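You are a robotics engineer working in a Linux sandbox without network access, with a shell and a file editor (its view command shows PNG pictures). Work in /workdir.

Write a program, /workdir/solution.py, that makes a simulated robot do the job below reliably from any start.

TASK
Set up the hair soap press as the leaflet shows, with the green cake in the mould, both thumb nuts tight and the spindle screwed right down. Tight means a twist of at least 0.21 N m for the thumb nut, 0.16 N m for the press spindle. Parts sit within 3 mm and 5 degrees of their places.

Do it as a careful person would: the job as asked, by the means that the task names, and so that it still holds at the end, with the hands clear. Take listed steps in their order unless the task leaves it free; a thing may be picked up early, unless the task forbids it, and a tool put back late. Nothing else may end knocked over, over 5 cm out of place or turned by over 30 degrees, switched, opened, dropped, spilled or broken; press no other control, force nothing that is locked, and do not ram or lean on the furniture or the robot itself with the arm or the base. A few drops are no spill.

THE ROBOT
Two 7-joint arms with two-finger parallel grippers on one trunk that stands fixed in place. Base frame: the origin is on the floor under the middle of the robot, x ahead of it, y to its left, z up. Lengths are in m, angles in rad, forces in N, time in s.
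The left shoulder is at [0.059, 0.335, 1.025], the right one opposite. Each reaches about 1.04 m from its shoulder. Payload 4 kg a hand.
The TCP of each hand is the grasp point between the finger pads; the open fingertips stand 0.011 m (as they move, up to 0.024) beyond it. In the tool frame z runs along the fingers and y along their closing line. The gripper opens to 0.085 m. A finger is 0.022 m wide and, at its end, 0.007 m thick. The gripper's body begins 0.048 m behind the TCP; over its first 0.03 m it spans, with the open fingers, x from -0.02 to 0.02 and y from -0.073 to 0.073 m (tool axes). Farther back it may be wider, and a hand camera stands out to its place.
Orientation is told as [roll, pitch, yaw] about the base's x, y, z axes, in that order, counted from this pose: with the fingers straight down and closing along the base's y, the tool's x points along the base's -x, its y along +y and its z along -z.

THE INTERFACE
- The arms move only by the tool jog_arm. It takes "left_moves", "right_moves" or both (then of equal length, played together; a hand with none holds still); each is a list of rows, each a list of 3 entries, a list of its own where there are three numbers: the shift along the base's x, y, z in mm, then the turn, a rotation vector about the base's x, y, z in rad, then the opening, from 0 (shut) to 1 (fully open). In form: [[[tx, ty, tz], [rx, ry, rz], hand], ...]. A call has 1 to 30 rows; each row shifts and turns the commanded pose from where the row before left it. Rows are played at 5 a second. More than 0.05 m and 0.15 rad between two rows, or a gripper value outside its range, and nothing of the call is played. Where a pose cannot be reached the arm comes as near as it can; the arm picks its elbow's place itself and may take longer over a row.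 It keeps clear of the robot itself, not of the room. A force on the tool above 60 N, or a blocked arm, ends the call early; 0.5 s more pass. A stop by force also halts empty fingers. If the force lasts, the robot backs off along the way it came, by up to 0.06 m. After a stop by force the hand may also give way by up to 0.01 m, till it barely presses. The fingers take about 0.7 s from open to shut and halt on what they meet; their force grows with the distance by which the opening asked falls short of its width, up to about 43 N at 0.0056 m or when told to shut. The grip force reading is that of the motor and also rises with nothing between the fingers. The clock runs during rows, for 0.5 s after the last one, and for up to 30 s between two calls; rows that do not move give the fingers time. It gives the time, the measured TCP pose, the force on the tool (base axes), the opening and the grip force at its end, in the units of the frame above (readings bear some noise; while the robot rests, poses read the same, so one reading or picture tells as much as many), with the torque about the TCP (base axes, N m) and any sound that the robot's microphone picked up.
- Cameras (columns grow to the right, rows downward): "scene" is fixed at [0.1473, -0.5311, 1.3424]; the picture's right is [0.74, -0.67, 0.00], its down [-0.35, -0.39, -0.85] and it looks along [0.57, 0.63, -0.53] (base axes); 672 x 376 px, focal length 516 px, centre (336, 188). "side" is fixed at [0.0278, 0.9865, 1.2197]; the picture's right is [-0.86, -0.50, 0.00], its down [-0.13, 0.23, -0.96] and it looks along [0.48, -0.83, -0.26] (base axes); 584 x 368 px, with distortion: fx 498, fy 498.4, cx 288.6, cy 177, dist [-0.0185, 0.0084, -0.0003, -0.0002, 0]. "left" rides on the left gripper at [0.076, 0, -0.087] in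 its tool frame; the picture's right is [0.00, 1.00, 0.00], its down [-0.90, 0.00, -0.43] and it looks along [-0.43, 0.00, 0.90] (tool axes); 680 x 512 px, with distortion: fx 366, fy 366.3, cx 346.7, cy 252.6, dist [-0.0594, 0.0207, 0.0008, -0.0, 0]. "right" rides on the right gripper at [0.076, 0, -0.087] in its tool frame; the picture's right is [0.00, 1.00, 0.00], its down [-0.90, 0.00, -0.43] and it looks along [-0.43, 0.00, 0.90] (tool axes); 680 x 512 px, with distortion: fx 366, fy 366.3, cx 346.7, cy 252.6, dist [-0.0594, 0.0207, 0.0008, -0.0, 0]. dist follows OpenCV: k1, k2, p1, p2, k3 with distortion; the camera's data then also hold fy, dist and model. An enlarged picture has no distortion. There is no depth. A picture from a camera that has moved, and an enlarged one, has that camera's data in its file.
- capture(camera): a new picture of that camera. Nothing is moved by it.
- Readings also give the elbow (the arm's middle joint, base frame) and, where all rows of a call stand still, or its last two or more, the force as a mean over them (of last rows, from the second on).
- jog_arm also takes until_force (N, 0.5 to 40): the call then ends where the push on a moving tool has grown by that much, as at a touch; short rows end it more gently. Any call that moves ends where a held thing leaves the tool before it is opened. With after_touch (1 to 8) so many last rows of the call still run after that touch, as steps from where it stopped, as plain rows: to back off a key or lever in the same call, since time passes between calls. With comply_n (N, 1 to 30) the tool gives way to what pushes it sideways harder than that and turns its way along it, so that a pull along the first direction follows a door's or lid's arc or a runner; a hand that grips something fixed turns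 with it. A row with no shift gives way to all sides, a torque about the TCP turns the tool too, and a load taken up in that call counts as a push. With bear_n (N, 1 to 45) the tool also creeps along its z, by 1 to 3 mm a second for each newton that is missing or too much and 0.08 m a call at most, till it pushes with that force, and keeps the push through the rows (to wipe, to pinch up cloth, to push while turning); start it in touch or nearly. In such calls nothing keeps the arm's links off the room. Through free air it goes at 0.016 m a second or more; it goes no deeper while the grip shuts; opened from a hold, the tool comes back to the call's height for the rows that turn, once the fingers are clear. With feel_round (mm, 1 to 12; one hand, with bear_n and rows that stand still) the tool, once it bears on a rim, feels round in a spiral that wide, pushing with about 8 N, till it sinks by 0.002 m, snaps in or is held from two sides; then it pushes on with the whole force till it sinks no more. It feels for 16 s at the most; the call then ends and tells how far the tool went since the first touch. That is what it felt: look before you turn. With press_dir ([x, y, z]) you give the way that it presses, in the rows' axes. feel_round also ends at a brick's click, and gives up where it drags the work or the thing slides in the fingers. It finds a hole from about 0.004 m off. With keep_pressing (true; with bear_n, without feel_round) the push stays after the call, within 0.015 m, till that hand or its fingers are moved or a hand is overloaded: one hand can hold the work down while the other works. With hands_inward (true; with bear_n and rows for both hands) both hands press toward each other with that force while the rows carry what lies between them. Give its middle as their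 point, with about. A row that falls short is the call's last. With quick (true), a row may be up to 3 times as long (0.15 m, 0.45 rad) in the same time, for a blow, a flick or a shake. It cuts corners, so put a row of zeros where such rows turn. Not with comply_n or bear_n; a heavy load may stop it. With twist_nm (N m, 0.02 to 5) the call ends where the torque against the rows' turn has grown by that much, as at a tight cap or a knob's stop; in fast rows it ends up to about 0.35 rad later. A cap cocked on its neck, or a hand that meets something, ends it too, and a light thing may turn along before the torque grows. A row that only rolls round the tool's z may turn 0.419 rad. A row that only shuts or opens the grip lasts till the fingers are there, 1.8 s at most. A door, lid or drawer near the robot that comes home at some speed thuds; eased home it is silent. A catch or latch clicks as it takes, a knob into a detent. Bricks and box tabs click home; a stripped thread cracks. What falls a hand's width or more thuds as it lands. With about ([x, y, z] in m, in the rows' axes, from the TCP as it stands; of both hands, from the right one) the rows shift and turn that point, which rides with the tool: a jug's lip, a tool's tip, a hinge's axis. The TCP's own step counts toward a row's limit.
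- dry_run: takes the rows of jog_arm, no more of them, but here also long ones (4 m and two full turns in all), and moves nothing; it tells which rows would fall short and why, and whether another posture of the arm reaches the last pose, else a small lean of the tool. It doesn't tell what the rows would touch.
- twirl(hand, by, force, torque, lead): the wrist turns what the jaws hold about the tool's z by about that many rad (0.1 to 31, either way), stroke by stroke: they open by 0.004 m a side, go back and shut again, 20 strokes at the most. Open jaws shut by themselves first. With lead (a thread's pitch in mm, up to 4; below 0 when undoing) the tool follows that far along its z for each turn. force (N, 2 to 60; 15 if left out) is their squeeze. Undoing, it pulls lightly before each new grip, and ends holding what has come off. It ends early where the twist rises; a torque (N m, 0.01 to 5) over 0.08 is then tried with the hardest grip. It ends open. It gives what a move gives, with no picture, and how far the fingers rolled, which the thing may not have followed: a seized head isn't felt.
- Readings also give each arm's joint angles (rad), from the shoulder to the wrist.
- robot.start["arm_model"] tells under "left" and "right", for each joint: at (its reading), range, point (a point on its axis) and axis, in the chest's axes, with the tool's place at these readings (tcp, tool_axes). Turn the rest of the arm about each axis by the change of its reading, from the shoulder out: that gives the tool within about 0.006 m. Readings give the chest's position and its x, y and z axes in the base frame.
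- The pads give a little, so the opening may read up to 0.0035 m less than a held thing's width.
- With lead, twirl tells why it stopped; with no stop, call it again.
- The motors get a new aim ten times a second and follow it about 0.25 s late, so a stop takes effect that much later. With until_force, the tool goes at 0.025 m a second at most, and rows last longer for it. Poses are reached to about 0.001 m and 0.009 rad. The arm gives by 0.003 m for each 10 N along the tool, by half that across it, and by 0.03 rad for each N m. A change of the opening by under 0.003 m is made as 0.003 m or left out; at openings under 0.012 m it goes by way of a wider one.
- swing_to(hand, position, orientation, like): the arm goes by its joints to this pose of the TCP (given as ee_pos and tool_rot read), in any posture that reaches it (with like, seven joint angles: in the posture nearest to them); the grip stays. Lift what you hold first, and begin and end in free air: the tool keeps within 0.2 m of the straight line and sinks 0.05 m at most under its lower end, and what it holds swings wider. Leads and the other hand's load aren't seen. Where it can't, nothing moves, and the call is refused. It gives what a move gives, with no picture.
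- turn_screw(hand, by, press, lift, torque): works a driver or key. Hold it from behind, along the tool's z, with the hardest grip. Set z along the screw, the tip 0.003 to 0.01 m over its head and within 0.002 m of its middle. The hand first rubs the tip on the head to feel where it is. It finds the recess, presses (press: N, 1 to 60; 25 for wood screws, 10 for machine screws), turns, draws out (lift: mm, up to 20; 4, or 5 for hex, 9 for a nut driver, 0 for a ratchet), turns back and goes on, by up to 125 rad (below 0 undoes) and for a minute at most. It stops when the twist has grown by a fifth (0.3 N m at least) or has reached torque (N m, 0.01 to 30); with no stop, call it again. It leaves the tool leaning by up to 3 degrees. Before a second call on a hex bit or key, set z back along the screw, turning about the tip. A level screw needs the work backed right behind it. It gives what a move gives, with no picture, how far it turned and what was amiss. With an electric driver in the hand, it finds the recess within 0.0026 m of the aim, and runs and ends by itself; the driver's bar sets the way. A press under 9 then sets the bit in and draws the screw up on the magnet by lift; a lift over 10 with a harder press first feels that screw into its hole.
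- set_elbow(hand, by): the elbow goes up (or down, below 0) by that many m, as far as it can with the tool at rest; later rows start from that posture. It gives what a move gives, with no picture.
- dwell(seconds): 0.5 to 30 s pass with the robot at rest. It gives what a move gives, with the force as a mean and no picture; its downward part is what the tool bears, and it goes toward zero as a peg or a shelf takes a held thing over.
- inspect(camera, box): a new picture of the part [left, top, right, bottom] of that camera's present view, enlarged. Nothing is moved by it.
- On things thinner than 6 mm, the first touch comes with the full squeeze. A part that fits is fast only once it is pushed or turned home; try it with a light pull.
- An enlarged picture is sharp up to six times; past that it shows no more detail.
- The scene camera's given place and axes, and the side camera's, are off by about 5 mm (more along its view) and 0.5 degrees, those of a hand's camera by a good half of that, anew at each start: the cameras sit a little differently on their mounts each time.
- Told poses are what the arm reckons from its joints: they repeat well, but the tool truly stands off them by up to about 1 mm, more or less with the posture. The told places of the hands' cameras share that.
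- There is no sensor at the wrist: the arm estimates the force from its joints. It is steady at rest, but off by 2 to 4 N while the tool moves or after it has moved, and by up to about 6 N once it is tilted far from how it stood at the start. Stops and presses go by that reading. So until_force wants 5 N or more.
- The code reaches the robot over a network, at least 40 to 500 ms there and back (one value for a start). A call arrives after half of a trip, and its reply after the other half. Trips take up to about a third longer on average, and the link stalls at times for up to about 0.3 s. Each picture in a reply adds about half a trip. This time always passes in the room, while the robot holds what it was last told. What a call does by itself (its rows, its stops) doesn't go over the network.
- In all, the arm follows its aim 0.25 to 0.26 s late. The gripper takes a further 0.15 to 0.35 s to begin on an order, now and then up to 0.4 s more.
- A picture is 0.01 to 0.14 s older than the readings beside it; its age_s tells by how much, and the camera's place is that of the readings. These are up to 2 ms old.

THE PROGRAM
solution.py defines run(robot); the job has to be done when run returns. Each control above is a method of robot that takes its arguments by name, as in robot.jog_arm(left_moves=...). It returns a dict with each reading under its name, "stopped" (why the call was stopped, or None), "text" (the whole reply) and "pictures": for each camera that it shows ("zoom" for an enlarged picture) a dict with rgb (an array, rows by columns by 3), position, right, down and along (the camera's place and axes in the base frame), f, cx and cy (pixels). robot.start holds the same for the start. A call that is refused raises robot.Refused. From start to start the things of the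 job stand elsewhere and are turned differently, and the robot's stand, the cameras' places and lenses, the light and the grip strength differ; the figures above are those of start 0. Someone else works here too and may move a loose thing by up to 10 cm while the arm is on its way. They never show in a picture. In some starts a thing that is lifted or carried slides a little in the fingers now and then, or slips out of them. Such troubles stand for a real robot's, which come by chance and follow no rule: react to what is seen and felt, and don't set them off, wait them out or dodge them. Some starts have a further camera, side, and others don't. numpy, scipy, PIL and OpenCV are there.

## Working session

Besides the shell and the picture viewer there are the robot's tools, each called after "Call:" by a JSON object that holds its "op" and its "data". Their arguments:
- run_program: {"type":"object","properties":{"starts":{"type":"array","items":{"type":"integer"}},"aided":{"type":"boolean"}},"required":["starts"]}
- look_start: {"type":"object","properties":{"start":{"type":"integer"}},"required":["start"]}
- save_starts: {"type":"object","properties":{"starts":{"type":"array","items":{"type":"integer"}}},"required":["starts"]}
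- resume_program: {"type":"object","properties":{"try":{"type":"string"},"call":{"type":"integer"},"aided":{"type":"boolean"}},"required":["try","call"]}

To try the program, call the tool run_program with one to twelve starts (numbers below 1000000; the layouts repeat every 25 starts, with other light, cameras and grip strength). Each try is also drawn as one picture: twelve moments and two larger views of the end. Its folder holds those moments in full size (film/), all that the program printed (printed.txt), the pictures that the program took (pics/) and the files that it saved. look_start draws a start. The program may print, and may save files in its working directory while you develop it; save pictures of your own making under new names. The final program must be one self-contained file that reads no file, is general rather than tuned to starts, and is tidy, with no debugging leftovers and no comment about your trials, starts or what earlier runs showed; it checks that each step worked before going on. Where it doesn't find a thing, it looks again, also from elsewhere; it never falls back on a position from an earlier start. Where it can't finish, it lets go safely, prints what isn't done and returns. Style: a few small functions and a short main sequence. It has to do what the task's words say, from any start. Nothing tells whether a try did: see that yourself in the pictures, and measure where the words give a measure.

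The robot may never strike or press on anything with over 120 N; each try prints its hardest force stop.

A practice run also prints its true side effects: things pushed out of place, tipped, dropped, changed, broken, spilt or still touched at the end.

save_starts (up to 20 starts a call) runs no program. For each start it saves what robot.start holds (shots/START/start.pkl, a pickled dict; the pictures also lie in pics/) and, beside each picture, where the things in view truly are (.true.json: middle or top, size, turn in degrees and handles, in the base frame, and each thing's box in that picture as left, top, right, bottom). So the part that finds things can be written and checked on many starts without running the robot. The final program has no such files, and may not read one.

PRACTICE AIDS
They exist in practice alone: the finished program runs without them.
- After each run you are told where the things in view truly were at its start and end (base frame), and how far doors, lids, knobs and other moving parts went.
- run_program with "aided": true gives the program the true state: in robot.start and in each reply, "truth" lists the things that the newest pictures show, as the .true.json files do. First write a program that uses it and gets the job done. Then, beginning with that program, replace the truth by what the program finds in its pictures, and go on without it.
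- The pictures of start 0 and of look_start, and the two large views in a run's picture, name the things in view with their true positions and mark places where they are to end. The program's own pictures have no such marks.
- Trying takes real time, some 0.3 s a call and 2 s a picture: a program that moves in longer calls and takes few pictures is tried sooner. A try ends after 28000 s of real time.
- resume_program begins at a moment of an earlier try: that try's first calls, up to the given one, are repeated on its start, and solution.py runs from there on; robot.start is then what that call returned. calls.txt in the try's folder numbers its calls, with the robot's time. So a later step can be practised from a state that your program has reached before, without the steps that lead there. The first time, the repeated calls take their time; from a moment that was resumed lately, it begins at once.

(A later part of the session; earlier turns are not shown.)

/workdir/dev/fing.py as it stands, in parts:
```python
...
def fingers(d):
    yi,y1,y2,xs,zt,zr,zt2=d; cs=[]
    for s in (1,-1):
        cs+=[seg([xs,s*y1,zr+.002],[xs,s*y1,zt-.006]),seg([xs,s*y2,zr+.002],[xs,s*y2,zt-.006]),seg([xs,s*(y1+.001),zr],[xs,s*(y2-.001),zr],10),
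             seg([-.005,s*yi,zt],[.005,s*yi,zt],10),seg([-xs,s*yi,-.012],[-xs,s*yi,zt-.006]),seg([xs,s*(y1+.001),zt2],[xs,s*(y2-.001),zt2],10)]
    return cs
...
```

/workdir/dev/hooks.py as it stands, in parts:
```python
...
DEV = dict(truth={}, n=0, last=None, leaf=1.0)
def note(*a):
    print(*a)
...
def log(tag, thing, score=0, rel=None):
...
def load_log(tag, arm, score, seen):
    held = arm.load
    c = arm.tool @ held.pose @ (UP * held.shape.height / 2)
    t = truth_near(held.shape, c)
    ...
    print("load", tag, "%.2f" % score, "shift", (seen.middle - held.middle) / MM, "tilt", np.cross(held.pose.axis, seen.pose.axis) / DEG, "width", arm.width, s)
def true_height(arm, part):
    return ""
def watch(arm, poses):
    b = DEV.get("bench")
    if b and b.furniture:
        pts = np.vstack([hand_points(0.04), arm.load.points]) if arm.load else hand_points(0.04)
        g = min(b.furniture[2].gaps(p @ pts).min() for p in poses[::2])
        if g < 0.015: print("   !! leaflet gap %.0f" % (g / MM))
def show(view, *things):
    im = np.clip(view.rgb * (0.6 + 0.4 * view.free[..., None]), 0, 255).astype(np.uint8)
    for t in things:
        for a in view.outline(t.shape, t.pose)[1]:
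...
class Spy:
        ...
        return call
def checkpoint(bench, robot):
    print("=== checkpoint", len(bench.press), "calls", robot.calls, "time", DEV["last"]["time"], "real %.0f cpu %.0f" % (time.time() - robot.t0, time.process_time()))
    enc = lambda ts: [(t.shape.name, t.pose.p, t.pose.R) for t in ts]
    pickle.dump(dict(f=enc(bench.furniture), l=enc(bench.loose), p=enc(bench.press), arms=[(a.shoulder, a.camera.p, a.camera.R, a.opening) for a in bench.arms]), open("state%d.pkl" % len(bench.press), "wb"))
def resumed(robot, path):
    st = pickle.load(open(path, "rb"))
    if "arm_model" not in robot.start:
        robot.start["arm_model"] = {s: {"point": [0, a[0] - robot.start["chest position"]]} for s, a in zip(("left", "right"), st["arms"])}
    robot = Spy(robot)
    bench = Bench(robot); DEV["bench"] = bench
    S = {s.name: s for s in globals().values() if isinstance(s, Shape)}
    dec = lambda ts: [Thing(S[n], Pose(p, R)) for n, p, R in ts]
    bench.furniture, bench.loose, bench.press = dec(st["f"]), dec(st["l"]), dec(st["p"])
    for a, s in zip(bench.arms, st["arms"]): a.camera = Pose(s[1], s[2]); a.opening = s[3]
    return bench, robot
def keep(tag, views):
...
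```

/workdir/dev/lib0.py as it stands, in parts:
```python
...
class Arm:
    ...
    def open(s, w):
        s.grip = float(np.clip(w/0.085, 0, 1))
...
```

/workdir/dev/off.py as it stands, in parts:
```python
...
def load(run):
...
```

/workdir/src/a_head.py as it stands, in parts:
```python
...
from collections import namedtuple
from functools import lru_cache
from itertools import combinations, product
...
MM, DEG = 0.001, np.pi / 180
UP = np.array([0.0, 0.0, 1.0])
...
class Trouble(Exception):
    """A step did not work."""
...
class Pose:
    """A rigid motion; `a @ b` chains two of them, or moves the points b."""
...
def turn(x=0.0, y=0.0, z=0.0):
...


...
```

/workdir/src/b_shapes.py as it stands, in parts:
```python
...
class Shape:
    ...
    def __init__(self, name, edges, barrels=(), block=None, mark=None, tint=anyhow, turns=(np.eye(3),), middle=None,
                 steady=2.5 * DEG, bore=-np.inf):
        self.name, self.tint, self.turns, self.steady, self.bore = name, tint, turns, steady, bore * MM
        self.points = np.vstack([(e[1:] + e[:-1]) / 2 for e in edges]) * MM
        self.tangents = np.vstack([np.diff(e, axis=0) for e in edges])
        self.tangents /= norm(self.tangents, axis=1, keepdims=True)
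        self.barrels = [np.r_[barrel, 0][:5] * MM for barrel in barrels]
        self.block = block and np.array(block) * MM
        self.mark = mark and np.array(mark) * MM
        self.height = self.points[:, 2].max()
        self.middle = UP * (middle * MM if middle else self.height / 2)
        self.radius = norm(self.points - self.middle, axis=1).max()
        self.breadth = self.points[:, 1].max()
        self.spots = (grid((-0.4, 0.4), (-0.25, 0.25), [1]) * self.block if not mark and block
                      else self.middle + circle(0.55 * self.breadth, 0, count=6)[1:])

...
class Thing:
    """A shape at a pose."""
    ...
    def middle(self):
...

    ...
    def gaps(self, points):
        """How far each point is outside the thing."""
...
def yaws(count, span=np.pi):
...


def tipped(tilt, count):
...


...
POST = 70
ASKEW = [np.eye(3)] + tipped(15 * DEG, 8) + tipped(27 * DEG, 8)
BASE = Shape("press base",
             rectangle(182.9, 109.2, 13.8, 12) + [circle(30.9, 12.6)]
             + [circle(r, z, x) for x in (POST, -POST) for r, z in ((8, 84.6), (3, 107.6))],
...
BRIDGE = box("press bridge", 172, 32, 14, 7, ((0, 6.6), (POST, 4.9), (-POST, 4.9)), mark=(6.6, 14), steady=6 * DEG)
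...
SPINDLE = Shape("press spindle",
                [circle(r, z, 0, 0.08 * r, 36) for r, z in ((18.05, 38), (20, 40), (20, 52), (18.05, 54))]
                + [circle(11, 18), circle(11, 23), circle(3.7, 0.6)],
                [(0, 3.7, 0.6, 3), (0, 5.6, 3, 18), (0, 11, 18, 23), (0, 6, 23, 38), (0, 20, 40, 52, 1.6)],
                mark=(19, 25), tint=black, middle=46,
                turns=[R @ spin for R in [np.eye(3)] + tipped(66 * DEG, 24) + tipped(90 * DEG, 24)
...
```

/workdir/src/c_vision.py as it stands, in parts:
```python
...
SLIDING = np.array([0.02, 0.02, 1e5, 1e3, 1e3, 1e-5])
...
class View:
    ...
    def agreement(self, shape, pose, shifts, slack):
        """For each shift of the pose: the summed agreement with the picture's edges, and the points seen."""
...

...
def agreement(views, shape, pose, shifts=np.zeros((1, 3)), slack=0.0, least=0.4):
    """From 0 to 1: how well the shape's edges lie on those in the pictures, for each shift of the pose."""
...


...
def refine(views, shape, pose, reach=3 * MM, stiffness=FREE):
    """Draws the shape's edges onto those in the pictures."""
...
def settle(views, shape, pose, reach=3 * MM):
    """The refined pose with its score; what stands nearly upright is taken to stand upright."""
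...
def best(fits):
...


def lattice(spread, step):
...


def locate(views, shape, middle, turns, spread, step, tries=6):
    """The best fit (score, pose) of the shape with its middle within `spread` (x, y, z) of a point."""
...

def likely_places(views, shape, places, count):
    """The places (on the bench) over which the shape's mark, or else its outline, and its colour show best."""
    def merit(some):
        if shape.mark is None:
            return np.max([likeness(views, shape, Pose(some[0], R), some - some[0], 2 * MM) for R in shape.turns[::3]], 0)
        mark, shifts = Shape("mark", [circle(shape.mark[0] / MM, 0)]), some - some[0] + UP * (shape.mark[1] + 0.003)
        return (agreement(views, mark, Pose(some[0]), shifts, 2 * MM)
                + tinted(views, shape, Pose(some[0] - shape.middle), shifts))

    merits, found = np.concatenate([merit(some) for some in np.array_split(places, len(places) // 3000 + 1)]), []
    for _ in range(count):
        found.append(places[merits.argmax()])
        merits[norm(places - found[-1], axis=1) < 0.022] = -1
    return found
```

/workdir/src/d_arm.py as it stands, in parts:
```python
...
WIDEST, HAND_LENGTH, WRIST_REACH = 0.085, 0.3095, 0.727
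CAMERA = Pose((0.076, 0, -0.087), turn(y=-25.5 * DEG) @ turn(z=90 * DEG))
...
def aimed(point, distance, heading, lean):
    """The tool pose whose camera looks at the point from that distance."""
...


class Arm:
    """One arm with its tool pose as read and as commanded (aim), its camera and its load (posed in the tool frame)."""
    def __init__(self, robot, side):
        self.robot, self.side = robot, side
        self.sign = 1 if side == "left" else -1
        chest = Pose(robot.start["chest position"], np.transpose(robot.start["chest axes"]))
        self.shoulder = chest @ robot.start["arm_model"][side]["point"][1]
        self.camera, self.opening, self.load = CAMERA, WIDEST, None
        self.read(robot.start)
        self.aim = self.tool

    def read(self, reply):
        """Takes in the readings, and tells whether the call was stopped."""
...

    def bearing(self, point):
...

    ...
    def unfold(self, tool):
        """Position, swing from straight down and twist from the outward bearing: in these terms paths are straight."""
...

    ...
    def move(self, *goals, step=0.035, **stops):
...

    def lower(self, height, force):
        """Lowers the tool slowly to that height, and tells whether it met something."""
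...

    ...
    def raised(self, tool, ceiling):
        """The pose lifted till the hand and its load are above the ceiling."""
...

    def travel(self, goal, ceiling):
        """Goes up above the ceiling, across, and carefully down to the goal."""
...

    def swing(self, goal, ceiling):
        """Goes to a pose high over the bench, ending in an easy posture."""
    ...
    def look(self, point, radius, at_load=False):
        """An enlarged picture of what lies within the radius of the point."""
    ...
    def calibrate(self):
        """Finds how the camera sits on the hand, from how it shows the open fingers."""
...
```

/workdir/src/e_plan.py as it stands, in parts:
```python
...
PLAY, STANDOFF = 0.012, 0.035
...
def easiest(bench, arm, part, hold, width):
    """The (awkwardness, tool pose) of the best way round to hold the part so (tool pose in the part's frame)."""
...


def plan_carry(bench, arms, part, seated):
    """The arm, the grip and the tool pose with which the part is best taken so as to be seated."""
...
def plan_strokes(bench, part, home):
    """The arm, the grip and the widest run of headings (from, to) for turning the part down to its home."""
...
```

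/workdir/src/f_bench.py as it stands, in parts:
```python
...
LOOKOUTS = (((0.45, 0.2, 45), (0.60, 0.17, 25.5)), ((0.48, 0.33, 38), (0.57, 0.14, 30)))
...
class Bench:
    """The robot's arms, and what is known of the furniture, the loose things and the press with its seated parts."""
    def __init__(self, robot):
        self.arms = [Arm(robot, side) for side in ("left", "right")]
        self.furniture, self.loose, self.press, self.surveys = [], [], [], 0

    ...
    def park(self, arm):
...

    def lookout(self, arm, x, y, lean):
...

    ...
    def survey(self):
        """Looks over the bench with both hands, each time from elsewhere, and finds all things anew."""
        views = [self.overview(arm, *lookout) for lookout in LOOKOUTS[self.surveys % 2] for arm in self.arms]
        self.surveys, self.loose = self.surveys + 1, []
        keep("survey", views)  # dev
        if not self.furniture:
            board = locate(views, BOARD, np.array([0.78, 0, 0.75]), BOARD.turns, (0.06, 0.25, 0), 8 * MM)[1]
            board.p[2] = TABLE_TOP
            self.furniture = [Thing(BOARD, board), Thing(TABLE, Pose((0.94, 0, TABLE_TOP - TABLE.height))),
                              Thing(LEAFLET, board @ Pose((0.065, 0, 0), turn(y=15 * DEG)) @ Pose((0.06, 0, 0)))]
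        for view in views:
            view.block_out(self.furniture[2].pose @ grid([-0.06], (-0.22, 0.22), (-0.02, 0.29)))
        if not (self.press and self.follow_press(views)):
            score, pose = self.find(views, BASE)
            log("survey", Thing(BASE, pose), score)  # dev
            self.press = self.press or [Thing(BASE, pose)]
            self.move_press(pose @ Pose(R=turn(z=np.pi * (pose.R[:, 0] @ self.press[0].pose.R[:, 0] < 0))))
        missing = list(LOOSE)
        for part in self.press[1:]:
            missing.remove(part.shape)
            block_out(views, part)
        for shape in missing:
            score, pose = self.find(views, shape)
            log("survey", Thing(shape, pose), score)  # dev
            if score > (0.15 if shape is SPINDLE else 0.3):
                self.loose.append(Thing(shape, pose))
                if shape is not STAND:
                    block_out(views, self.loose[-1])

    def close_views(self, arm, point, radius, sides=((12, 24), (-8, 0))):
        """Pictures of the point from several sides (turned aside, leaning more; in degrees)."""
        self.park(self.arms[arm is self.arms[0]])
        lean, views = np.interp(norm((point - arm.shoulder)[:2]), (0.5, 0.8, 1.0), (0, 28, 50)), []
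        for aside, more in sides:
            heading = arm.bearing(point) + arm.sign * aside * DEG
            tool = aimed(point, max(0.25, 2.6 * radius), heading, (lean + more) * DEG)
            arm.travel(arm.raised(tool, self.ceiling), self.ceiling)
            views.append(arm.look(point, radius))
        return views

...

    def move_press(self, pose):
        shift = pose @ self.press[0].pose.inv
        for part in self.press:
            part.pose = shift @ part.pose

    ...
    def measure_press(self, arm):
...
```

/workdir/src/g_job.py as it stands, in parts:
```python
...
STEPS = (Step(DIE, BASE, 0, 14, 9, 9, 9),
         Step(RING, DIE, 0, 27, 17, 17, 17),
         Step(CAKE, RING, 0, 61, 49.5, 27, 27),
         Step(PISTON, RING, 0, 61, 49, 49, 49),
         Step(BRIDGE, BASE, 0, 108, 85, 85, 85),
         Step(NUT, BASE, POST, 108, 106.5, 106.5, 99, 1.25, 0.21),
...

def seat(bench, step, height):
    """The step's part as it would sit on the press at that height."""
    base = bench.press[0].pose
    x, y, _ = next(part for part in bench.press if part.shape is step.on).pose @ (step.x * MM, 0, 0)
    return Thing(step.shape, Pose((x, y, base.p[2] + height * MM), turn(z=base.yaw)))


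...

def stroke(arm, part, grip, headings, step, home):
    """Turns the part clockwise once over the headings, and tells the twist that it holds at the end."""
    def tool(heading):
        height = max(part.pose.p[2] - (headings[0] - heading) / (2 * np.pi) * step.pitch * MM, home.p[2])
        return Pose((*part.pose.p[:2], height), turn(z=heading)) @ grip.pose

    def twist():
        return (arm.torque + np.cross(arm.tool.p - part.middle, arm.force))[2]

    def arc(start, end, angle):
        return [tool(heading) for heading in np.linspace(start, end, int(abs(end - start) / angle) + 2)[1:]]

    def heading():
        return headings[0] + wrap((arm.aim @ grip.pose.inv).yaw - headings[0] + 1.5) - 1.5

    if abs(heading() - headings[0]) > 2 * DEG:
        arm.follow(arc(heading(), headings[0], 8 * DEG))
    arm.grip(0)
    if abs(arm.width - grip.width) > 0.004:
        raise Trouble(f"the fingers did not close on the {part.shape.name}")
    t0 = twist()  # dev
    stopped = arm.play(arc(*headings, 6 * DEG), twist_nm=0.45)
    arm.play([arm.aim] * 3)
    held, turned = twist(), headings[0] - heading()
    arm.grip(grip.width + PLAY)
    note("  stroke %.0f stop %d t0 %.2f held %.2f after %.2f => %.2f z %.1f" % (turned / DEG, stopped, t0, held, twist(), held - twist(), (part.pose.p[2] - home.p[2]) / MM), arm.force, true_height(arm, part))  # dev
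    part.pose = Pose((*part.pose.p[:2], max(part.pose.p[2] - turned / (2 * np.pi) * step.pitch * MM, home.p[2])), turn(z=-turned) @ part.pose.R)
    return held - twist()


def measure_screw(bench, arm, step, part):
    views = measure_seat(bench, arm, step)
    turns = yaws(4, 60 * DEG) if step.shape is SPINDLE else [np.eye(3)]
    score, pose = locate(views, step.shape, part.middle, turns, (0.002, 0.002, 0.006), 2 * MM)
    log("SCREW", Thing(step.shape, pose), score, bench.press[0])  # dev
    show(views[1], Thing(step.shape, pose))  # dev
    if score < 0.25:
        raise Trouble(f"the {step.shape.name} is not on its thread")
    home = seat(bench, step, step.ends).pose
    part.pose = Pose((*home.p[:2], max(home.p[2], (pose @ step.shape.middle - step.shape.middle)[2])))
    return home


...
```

```bash
cd /workdir && python3 - <<'E'
p='src/c_vision.py'; s=open(p).read()
s=s.replace('''def likely_places(''','''def slide(view, thing):
    """The best fit (score, pose) of a thing whose height and tilt are known, and its place within a few mm."""
    shifts = lattice((0.004, 0.004, 0), 0.5 * MM)
    scores = agreement([view], thing.shape, thing.pose, shifts, 0.3 * MM)
    pose = refine([view], thing.shape, thing.pose + shifts[scores.argmax()], MM, SLIDING)
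    return agreement([view], thing.shape, pose, least=0.08)[0], pose


def likely_places(''')
open(p,'w').write(s)

p='src/f_bench.py'; s=open(p).read()
a=s.index('    def close_views('); b=s.index('    def move_press(')
s=s[:a]+'''    def close_views(self, arm, point, radius):
        """Pictures of the point from two sides, which change with each survey."""
        self.park(self.arms[arm is self.arms[0]])
        lean, views = np.interp(norm((point - arm.shoulder)[:2]), (0.5, 0.8, 1.0), (0, 28, 50)), []
        for aside, more in ((12, 24), (-8, 0)) if self.surveys % 2 else ((-20, 24), (15, 5)):
            heading = arm.bearing(point) + arm.sign * aside * DEG
            tool = aimed(point, max(0.25, 2.6 * radius), heading, (lean + more) * DEG)
            arm.travel(arm.raised(tool, self.ceiling), self.ceiling)
            views.append(arm.look(point, radius))
        return views

    def measure(self, arm, part):
        """Looks closely at a loose part, and corrects its pose and those of its neighbours."""
        views = self.close_views(arm, part.middle, part.shape.radius / 2 + 0.06)
        keep("measure", views)  # dev
        for thing in [part] + [other for other in self.loose if other is not part and other.gaps(part.middle[None]) < 0.05]:
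            shape, spread = thing.shape, 0.02 if thing.shape is SPINDLE else 0.012
            score, pose = locate(views, shape, thing.middle, [thing.pose.R, *shape.turns], (spread, spread, 0.012), 4 * MM)
            log("measure" if thing is part else "  neighbour", Thing(shape, pose), score)  # dev
            if score > shape.sure:
                thing.pose = pose
            elif thing is part:
                show(views[1], part)  # dev
                raise Trouble(f"the {shape.name} is not where it was")

'''+s[b:]
s=s.replace("if score > (0.15 if shape is SPINDLE else 0.3):","if score > 0.7 * shape.sure:")
s=s.replace('''        self.arms = [Arm(robot, side) for side in ("left", "right")]
''','''        self.arms, self.troubles = [Arm(robot, side) for side in ("left", "right")], (Trouble, robot.Refused)
''')
open(p,'w').write(s)

p='src/b_shapes.py'; s=open(p).read()
s=s.replace("steady=2.5 * DEG, bore=-np.inf):","steady=2.5 * DEG, bore=-np.inf, sure=0.42):")
s=s.replace("self.steady, self.bore = name, tint, turns, steady, bore * MM","self.steady, self.bore, self.sure = name, tint, turns, steady, bore * MM, sure")
s=s.replace("tint=black, middle=46,","tint=black, middle=46, sure=0.24,")
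open(p,'w').write(s)

p='src/d_arm.py'; s=open(p).read()
s=s.replace("self.camera, self.opening, self.load = CAMERA, WIDEST, None","self.camera, self.opening, self.load, self.taken_at = CAMERA, WIDEST, None, None")
open(p,'w').write(s)

p='src/g_job.py'; s=open(p).read()
a=s.index('def seat(bench'); b=s.index('def stroke(')
s=s[:a]+'''def support(bench, step):
    return next(part for part in bench.press if part.shape is step.on)


def seat(bench, step, height):
    """The step's part as it would sit on the press at that height."""
    base = bench.press[0].pose
    x, y, _ = support(bench, step).pose @ (step.x * MM, 0, 0)
    return Thing(step.shape, Pose((x, y, base.p[2] + height * MM), turn(z=base.yaw)))


def pick(bench, part, step):
    """Takes the part up with the arm that does it best."""
    seated, nearer = seat(bench, step, step.let_go), bench.arms[int(part.middle[1] < 0)]
    bench.measure(nearer, part)
    arm, grip, take = plan_carry(bench, bench.arms, part, seated)
    if arm is not nearer:
        bench.measure(arm, part)
        arm, grip, take = plan_carry(bench, [arm], part, seated)
    arm.opening = grip.width + PLAY
    arm.travel(take + -STANDOFF * take.axis, bench.ceiling)
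    view = arm.look(part.middle, part.shape.radius + 0.01)
    score, pose = slide(view, part)
    log("again", Thing(part.shape, pose), score, part)  # dev
    show(view, Thing(part.shape, pose))  # dev
    if score < 0.8 * part.shape.sure:
        raise Trouble(f"the {part.shape.name} has been moved")
    take, part.pose = take + (pose @ part.shape.middle - part.middle), pose
    arm.move(take, step=0.004, until_force=7)
    arm.grip(0)
    note("width", arm.width, "tool error", (arm.tool.p - take.p) / MM, "grip", DEV["last"][arm.side + "_grasp_force"])  # dev
    if abs(arm.width - grip.width) > 0.004:
        raise Trouble(f"the fingers did not close on the {part.shape.name}")
    arm.load, arm.taken_at = Thing(part.shape, take.inv @ part.pose + (arm.tool.inv @ take.p) * (1, 0, 1)), arm.aim
    bench.loose.remove(part)
    arm.move(arm.aim + UP * 0.03, step=0.008)
    return arm, grip


def let_go(arm):
    """Opens the fingers a little, and draws them back."""
    arm.grip(max(arm.opening, arm.width + PLAY))
    arm.load, arm.aim = None, arm.tool
    arm.move(arm.aim + -STANDOFF * arm.aim.axis, step=0.008)


def sight_load(arm):
    """Corrects the pose of the load, which may have slid or swung between the pads."""
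    shape, held = arm.load.shape, arm.tool @ arm.load.pose
    view = arm.look(held @ shape.middle, shape.radius + 0.012, at_load=True)
    keep("load", [view])  # dev
    score, pose = settle([view], shape, held, 2 * MM)
    swings = [turn(*angle * DEG * arm.tool.R[:, 1]) @ held.R for angle in range(-30, 31, 6)]
    score, pose = best([(score + 0.05, pose), locate([view], shape, held @ shape.middle, swings, (0.01,) * 3, 2 * MM)])
    load_log("load", arm, score, Thing(shape, arm.tool.inv @ pose))  # dev
    show(view, Thing(shape, pose))  # dev
    if score < 0.8 * shape.sure:
        raise Trouble(f"the {shape.name} is not well in the hand")
    arm.load.pose = arm.tool.inv @ pose


def sight_seat(bench, arm, step):
    """Corrects the pose of the press by what the camera shows past the load."""
    part = support(bench, step)
    view = arm.look(seat(bench, step, step.enters).pose.p, min(step.shape.radius + 0.008, 2.5 * step.shape.breadth + 0.07 * (step.shape is BRIDGE)))
    view.screens = bench.press[1:]
    score, pose = slide(view, part)
    log("near", Thing(part.shape, pose), score, part)  # dev
    show(view, Thing(part.shape, pose))  # dev
    if score > 0.35:
        bench.move_press(pose @ part.pose.inv @ bench.press[0].pose)
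    elif step.shape is not SPINDLE:
        raise Trouble("the press has been moved")


def line_up(bench, arm, grip, step):
    """Holds the load upright beside its place, looks at both, and gives the tool pose that seats it."""
    def put():
        cost, tool = easiest(bench, arm, seat(bench, step, step.let_go), arm.load.pose.inv, grip.width)
        note("put cost %.2f" % cost, arm.unfold(tool)[3:] / DEG)  # dev
        if cost == np.inf:
            raise Trouble(f"the place of the {step.shape.name} is out of reach")
        return tool

    for _ in range(3):
        tool = put()
        ahead = (tool.R[:, 0] * np.sign(tool.R[2, 0] + 0.02) + tool.axis) * (1, 1, 0)
        beside = tool + -ahead / norm(ahead) * (2 * step.shape.breadth + 0.01)
        arm.travel(arm.raised(beside, bench.ceiling), bench.ceiling)
        sight_load(arm)
        if (arm.tool @ arm.load.pose).tilt < DEG:
            break
    sight_seat(bench, arm, step)
    return put()


def insert(bench, arm, grip, step):
    """Brings the load over its place, lowers it till it sits, and lets go."""
    bench.measure_press(arm)
    for _ in range(3):
        put = line_up(bench, arm, grip, step)
        above = put + UP * (step.enters - step.let_go + 6) * MM
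        arm.travel(above, bench.ceiling)
        for force in (6, 12):
            touched = arm.lower(put.p[2] - force * 0.5 * MM, force)
            note("PUT", force, touched, (arm.tool.p - put.p) / MM, arm.force)  # dev
            if arm.tool.p[2] - put.p[2] < 3 * MM:
                return let_go(arm)
        arm.move(arm.aim + UP * (above.p[2] - arm.aim.p[2]), step=0.004)
    raise Trouble(f"the {step.shape.name} does not go in")


def carry(bench, step):
    parts = [thing for thing in bench.loose if thing.shape is step.shape]
    if not parts:
        raise Trouble(f"the {step.shape.name} was not found")
    place = seat(bench, step, step.rests).middle
    insert(bench, *pick(bench, min(parts, key=lambda part: norm(part.middle - place)), step), step)


def find_on_press(bench, step):
    """The step's part as it lies at its place on the press, well or badly."""
    arm = min(bench.arms, key=lambda arm: norm(arm.tool.p - bench.press[0].middle))
    views, wanted = bench.measure_press(arm), seat(bench, step, step.rests)
    spins = yaws(3, 60 * DEG) if step.shape is SPINDLE else [wanted.pose.R]
    score, pose = locate(views, step.shape, wanted.middle, spins, (0.004, 0.004, 0.008), 2 * MM)
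    if score < 0.55:
        turns = [tilt @ spin for tilt in LEANING for spin in spins]
        score, pose = best([(score, pose), locate(views, step.shape, wanted.middle + UP * 0.012, turns, (0.012, 0.012, 0.024), 4 * MM)])
    log("ON PRESS", Thing(step.shape, pose), score, bench.press[0])  # dev
    show(views[1], Thing(step.shape, pose))  # dev
    if score < step.shape.sure:
        raise Trouble(f"the {step.shape.name} is not on the press")
    return Thing(step.shape, pose)


def free_hands(bench):
    """Sets what a hand still holds back where it was taken, and opens the fingers."""
    for arm in bench.arms:
        if arm.opening < WIDEST:
            arm.grip(arm.opening)
            with suppress(*bench.troubles):
                if arm.load and arm.width > 0.015:
                    with suppress(*bench.troubles):
                        arm.travel(arm.taken_at + UP * 0.015, bench.ceiling)
                    arm.lower(arm.taken_at.p[2] - 2 * MM, 6)
                let_go(arm)


def attempt(bench, action, *arguments):
    """The action's result; after trouble None, with the hands free again."""
    try:
        return action(bench, *arguments)
    except bench.troubles as trouble:
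        print(f"Trouble: {trouble}.")
        free_hands(bench)


def mount(bench, step):
    """Gets the step's part into its place, and counts it to the press."""
    for _ in range(6):
        attempt(bench, carry, step)
        part = attempt(bench, find_on_press, step)
        if not part:
            attempt(bench, Bench.survey)
            continue
        wanted = seat(bench, step, step.rests)
        off = part.middle - wanted.middle
        if norm(off[:2]) < 3.5 * MM and -6 * MM < off[2] < 3 * MM and part.pose.tilt < 5 * DEG:
            return bench.press.append(Thing(step.shape, wanted.pose + off * (1, 1, 0)))
        bench.loose.append(part)
    raise Trouble(f"the {step.shape.name} is not in its place")


'''+s[b:]
a=s.index('def measure_screw(')
s=s[:a]+'''def measure_screw(bench, step, part):
    """Corrects the height of the part on its thread, and gives its pose when it is home."""
    seen, home = find_on_press(bench, step), seat(bench, step, step.ends).pose
    part.pose = Pose((*home.p[:2], max(home.p[2], (seen.middle - step.shape.middle)[2])))
    return home


def screw_down(bench, step):
    """Turns the last part till it is home and holds the twist."""
    part = bench.press[-1]
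    arm, grip, headings = plan_strokes(bench, part, seat(bench, step, step.ends).pose)
    bench.close_views(arm, part.middle, 0.05)
    home, twist = measure_screw(bench, step, part), 0
    for _ in range(5):
        start = Pose(part.pose.p, turn(z=headings[0])) @ grip.pose
        arm.opening = grip.width + PLAY
        arm.travel(start + -STANDOFF * start.axis, bench.ceiling)
        arm.move(start, step=0.004, until_force=7)
        for _ in range(int(5 * np.pi / (headings[0] - headings[1])) + 1):
            twist = stroke(arm, part, grip, headings, step, home)
            if abs(twist) > step.twist + 0.08:
                break
        let_go(arm)
        home = measure_screw(bench, step, part)
        if abs(twist) > step.twist + 0.08 and part.pose.p[2] - home.p[2] < 2 * MM:
            return True
    raise Trouble(f"the {step.shape.name} does not get tight")


def tighten(bench, step):
    for _ in range(3):
        if attempt(bench, screw_down, step):
            return
        attempt(bench, Bench.survey)
    raise Trouble(f"the {step.shape.name} is not tight")


def prepare(bench):
    for arm in bench.arms:
        arm.swing(bench.lookout(arm, *LOOKOUTS[0][0]), bench.ceiling)
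        arm.calibrate()
    bench.survey()


def run(robot):
    robot = Spy(robot)  # dev
    bench, to_do = Bench(robot), list(STEPS)
    DEV["bench"] = bench  # dev
    try:
        prepare(bench)
        for step in STEPS:
            checkpoint(bench, robot)  # dev
            mount(bench, step)
            if step.pitch:
                checkpoint(bench, robot, "t")  # dev
                tighten(bench, step)
            to_do.remove(step)
    except bench.troubles as trouble:
        print(f"Stopped: {trouble}. Not done: {', '.join(step.shape.name for step in to_do)}.")
    for arm in bench.arms:
        attempt(bench, Bench.park, arm)
    checkpoint(bench, robot)  # dev
'''
open(p,'w').write(s)

p='src/b_shapes.py'; s=open(p).read()
s=s.replace("ASKEW = [np.eye(3)] + tipped(15 * DEG, 8) + tipped(27 * DEG, 8)\n","ASKEW = [np.eye(3)] + tipped(15 * DEG, 8) + tipped(27 * DEG, 8)\nLEANING = [R @ turn(z=-Pose(R=R).yaw) for R in ASKEW + tipped(7 * DEG, 8)]\n")
open(p,'w').write(s)
p='src/a_head.py'; s=open(p).read()
s=s.replace("from functools","from contextlib import suppress\nfrom functools")
open(p,'w').write(s)
p='dev/hooks.py'; s=open(p).read()
s=s.replace("def checkpoint(bench, robot):","def checkpoint(bench, robot, tag=''):").replace('"state%d.pkl" % len(bench.press)','"state%d%s.pkl" % (len(bench.press), tag)').replace('print("=== checkpoint", len(bench.press),','print("=== checkpoint", str(len(bench.press)) + tag,')
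s=s.replace('''def true_height(arm, part):
    return ""''','''def true_height(arm, part):
    return ""
def work(bench, robot, first, mounted=False):
    for step in STEPS[first:]:
        if not mounted:
            checkpoint(bench, robot); mount(bench, step)
        mounted = False
        if step.pitch:
            checkpoint(bench, robot, "t"); tighten(bench, step)
    for arm in bench.arms: bench.park(arm)
    checkpoint(bench, robot)''')
s=s.replace("    for a, s in zip(bench.arms, st[\"arms\"])","    bench.surveys = 1\n    for a, s in zip(bench.arms, st[\"arms\"])")
open(p,'w').write(s)
E
sleep 120; cat /tmp/t11.out; dev/build.sh dev/hooks.py
```

```text
start25 k000 26s board [1. 1.]  base 0.63 brid 0.86 die 0.68 pist 0.68 cake 0.73 ring 0.71<8> nut 0.78 nut 0.76 stan 0.79 spin 0.21[23@734,-257]<-21> bar 0.36[10@627,-288] cart 0.40[366@583,36]
start25 k001 26s board [1. 1.]  base 0.60 brid 0.88 die 0.72 pist 0.68 cake 0.74 ring 0.74 nut 0.75 nut 0.74<13> stan 0.81 spin 0.27 bar 0.54 cart 0.48
start26 k000 25s board [1. 1.]  base 0.61 brid 0.87 die 0.74 pist 0.72 cake 0.78 ring 0.70 nut 0.80<12> nut 0.76 stan 0.84 spin 0.32 bar 0.79 cart 0.75
start26 k001 26s board [1. 0.]  base 0.58 brid 0.87 die 0.70 pist 0.72 cake 0.76 ring 0.76 nut 0.80<13> nut 0.76 stan 0.86 spin 0.38 bar 0.79 cart 0.78
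start27 k000 25s board [1. 0.]  base 0.60 brid 0.86 die 0.76 pist 0.72 cake 0.70 ring 0.77 nut 0.79<10> nut 0.76 stan 0.82 spin 0.31 bar 0.78 cart 0.75
start27 k001 26s board [ 1. -0.]  base 0.61 brid 0.86 die 0.78 pist 0.71 cake 0.72 ring 0.72 nut 0.74 nut 0.73 stan 0.81 spin 0.27 bar 0.77 cart 0.76
start28 k000 27s board [0. 1.]  base 0.64 brid 0.87 die 0.71 pist 0.63 cake 0.80[5@648,216] ring 0.69 nut 0.78 nut 0.76 stan 0.83 spin 0.48 bar 0.78 cart 0.68
start28 k001 29s board [2. 1.]  base 0.59 brid 0.83 die 0.72 pist 0.69 cake 0.80 ring 0.73 nut 0.78 nut 0.75 stan 0.80 spin 0.44 bar 0.79 cart 0.76
start29 k000 27s board [-0.  1.]  base 0.62 brid 0.87 die 0.75 pist 0.67 cake 0.60 ring 0.70 nut 0.76 nut 0.75 stan 0.83 spin 0.38 bar 0.79 cart 0.69
start29 k001 28s board [2. 1.]  base 0.63 brid 0.88 die 0.56 pist 0.70 cake 0.66 ring 0.76 nut 0.79<9> nut 0.79 stan 0.83 spin 0.28 bar 0.78 cart 0.74
start30 k000 27s board [-1.  1.]  base 0.52 brid 0.75 die 0.70 pist 0.63 cake 0.78<9> ring 0.72[6@706,247]<12> nut 0.73 nut 0.72<8> stan 0.78 spin 0.27 bar 0.80 cart 0.74
start30 k001 29s board [1. 0.]  base 0.61 brid 0.81 die 0.80 pist 0.66 cake 0.84[8@559,299] ring 0.78<10> nut 0.77<10> nut 0.74<9> stan 0.83 spin 0.25 bar 0.77 cart 0.76
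start31 k000 27s board [1. 0.]  base 0.61 brid 0.88 die 0.76 pist 0.67 cake 0.77 ring 0.69 nut 0.78 nut 0.76<13> stan 0.85 spin 0.54 bar 0.78 cart 0.75
start31 k001 28s board [1. 0.]  base 0.60 brid 0.83 die 0.80 pist 0.61 cake 0.78 ring 0.75 nut 0.82<10> nut 0.76 stan 0.86 spin 0.43 bar 0.79 cart 0.77
1195 solution.py
```

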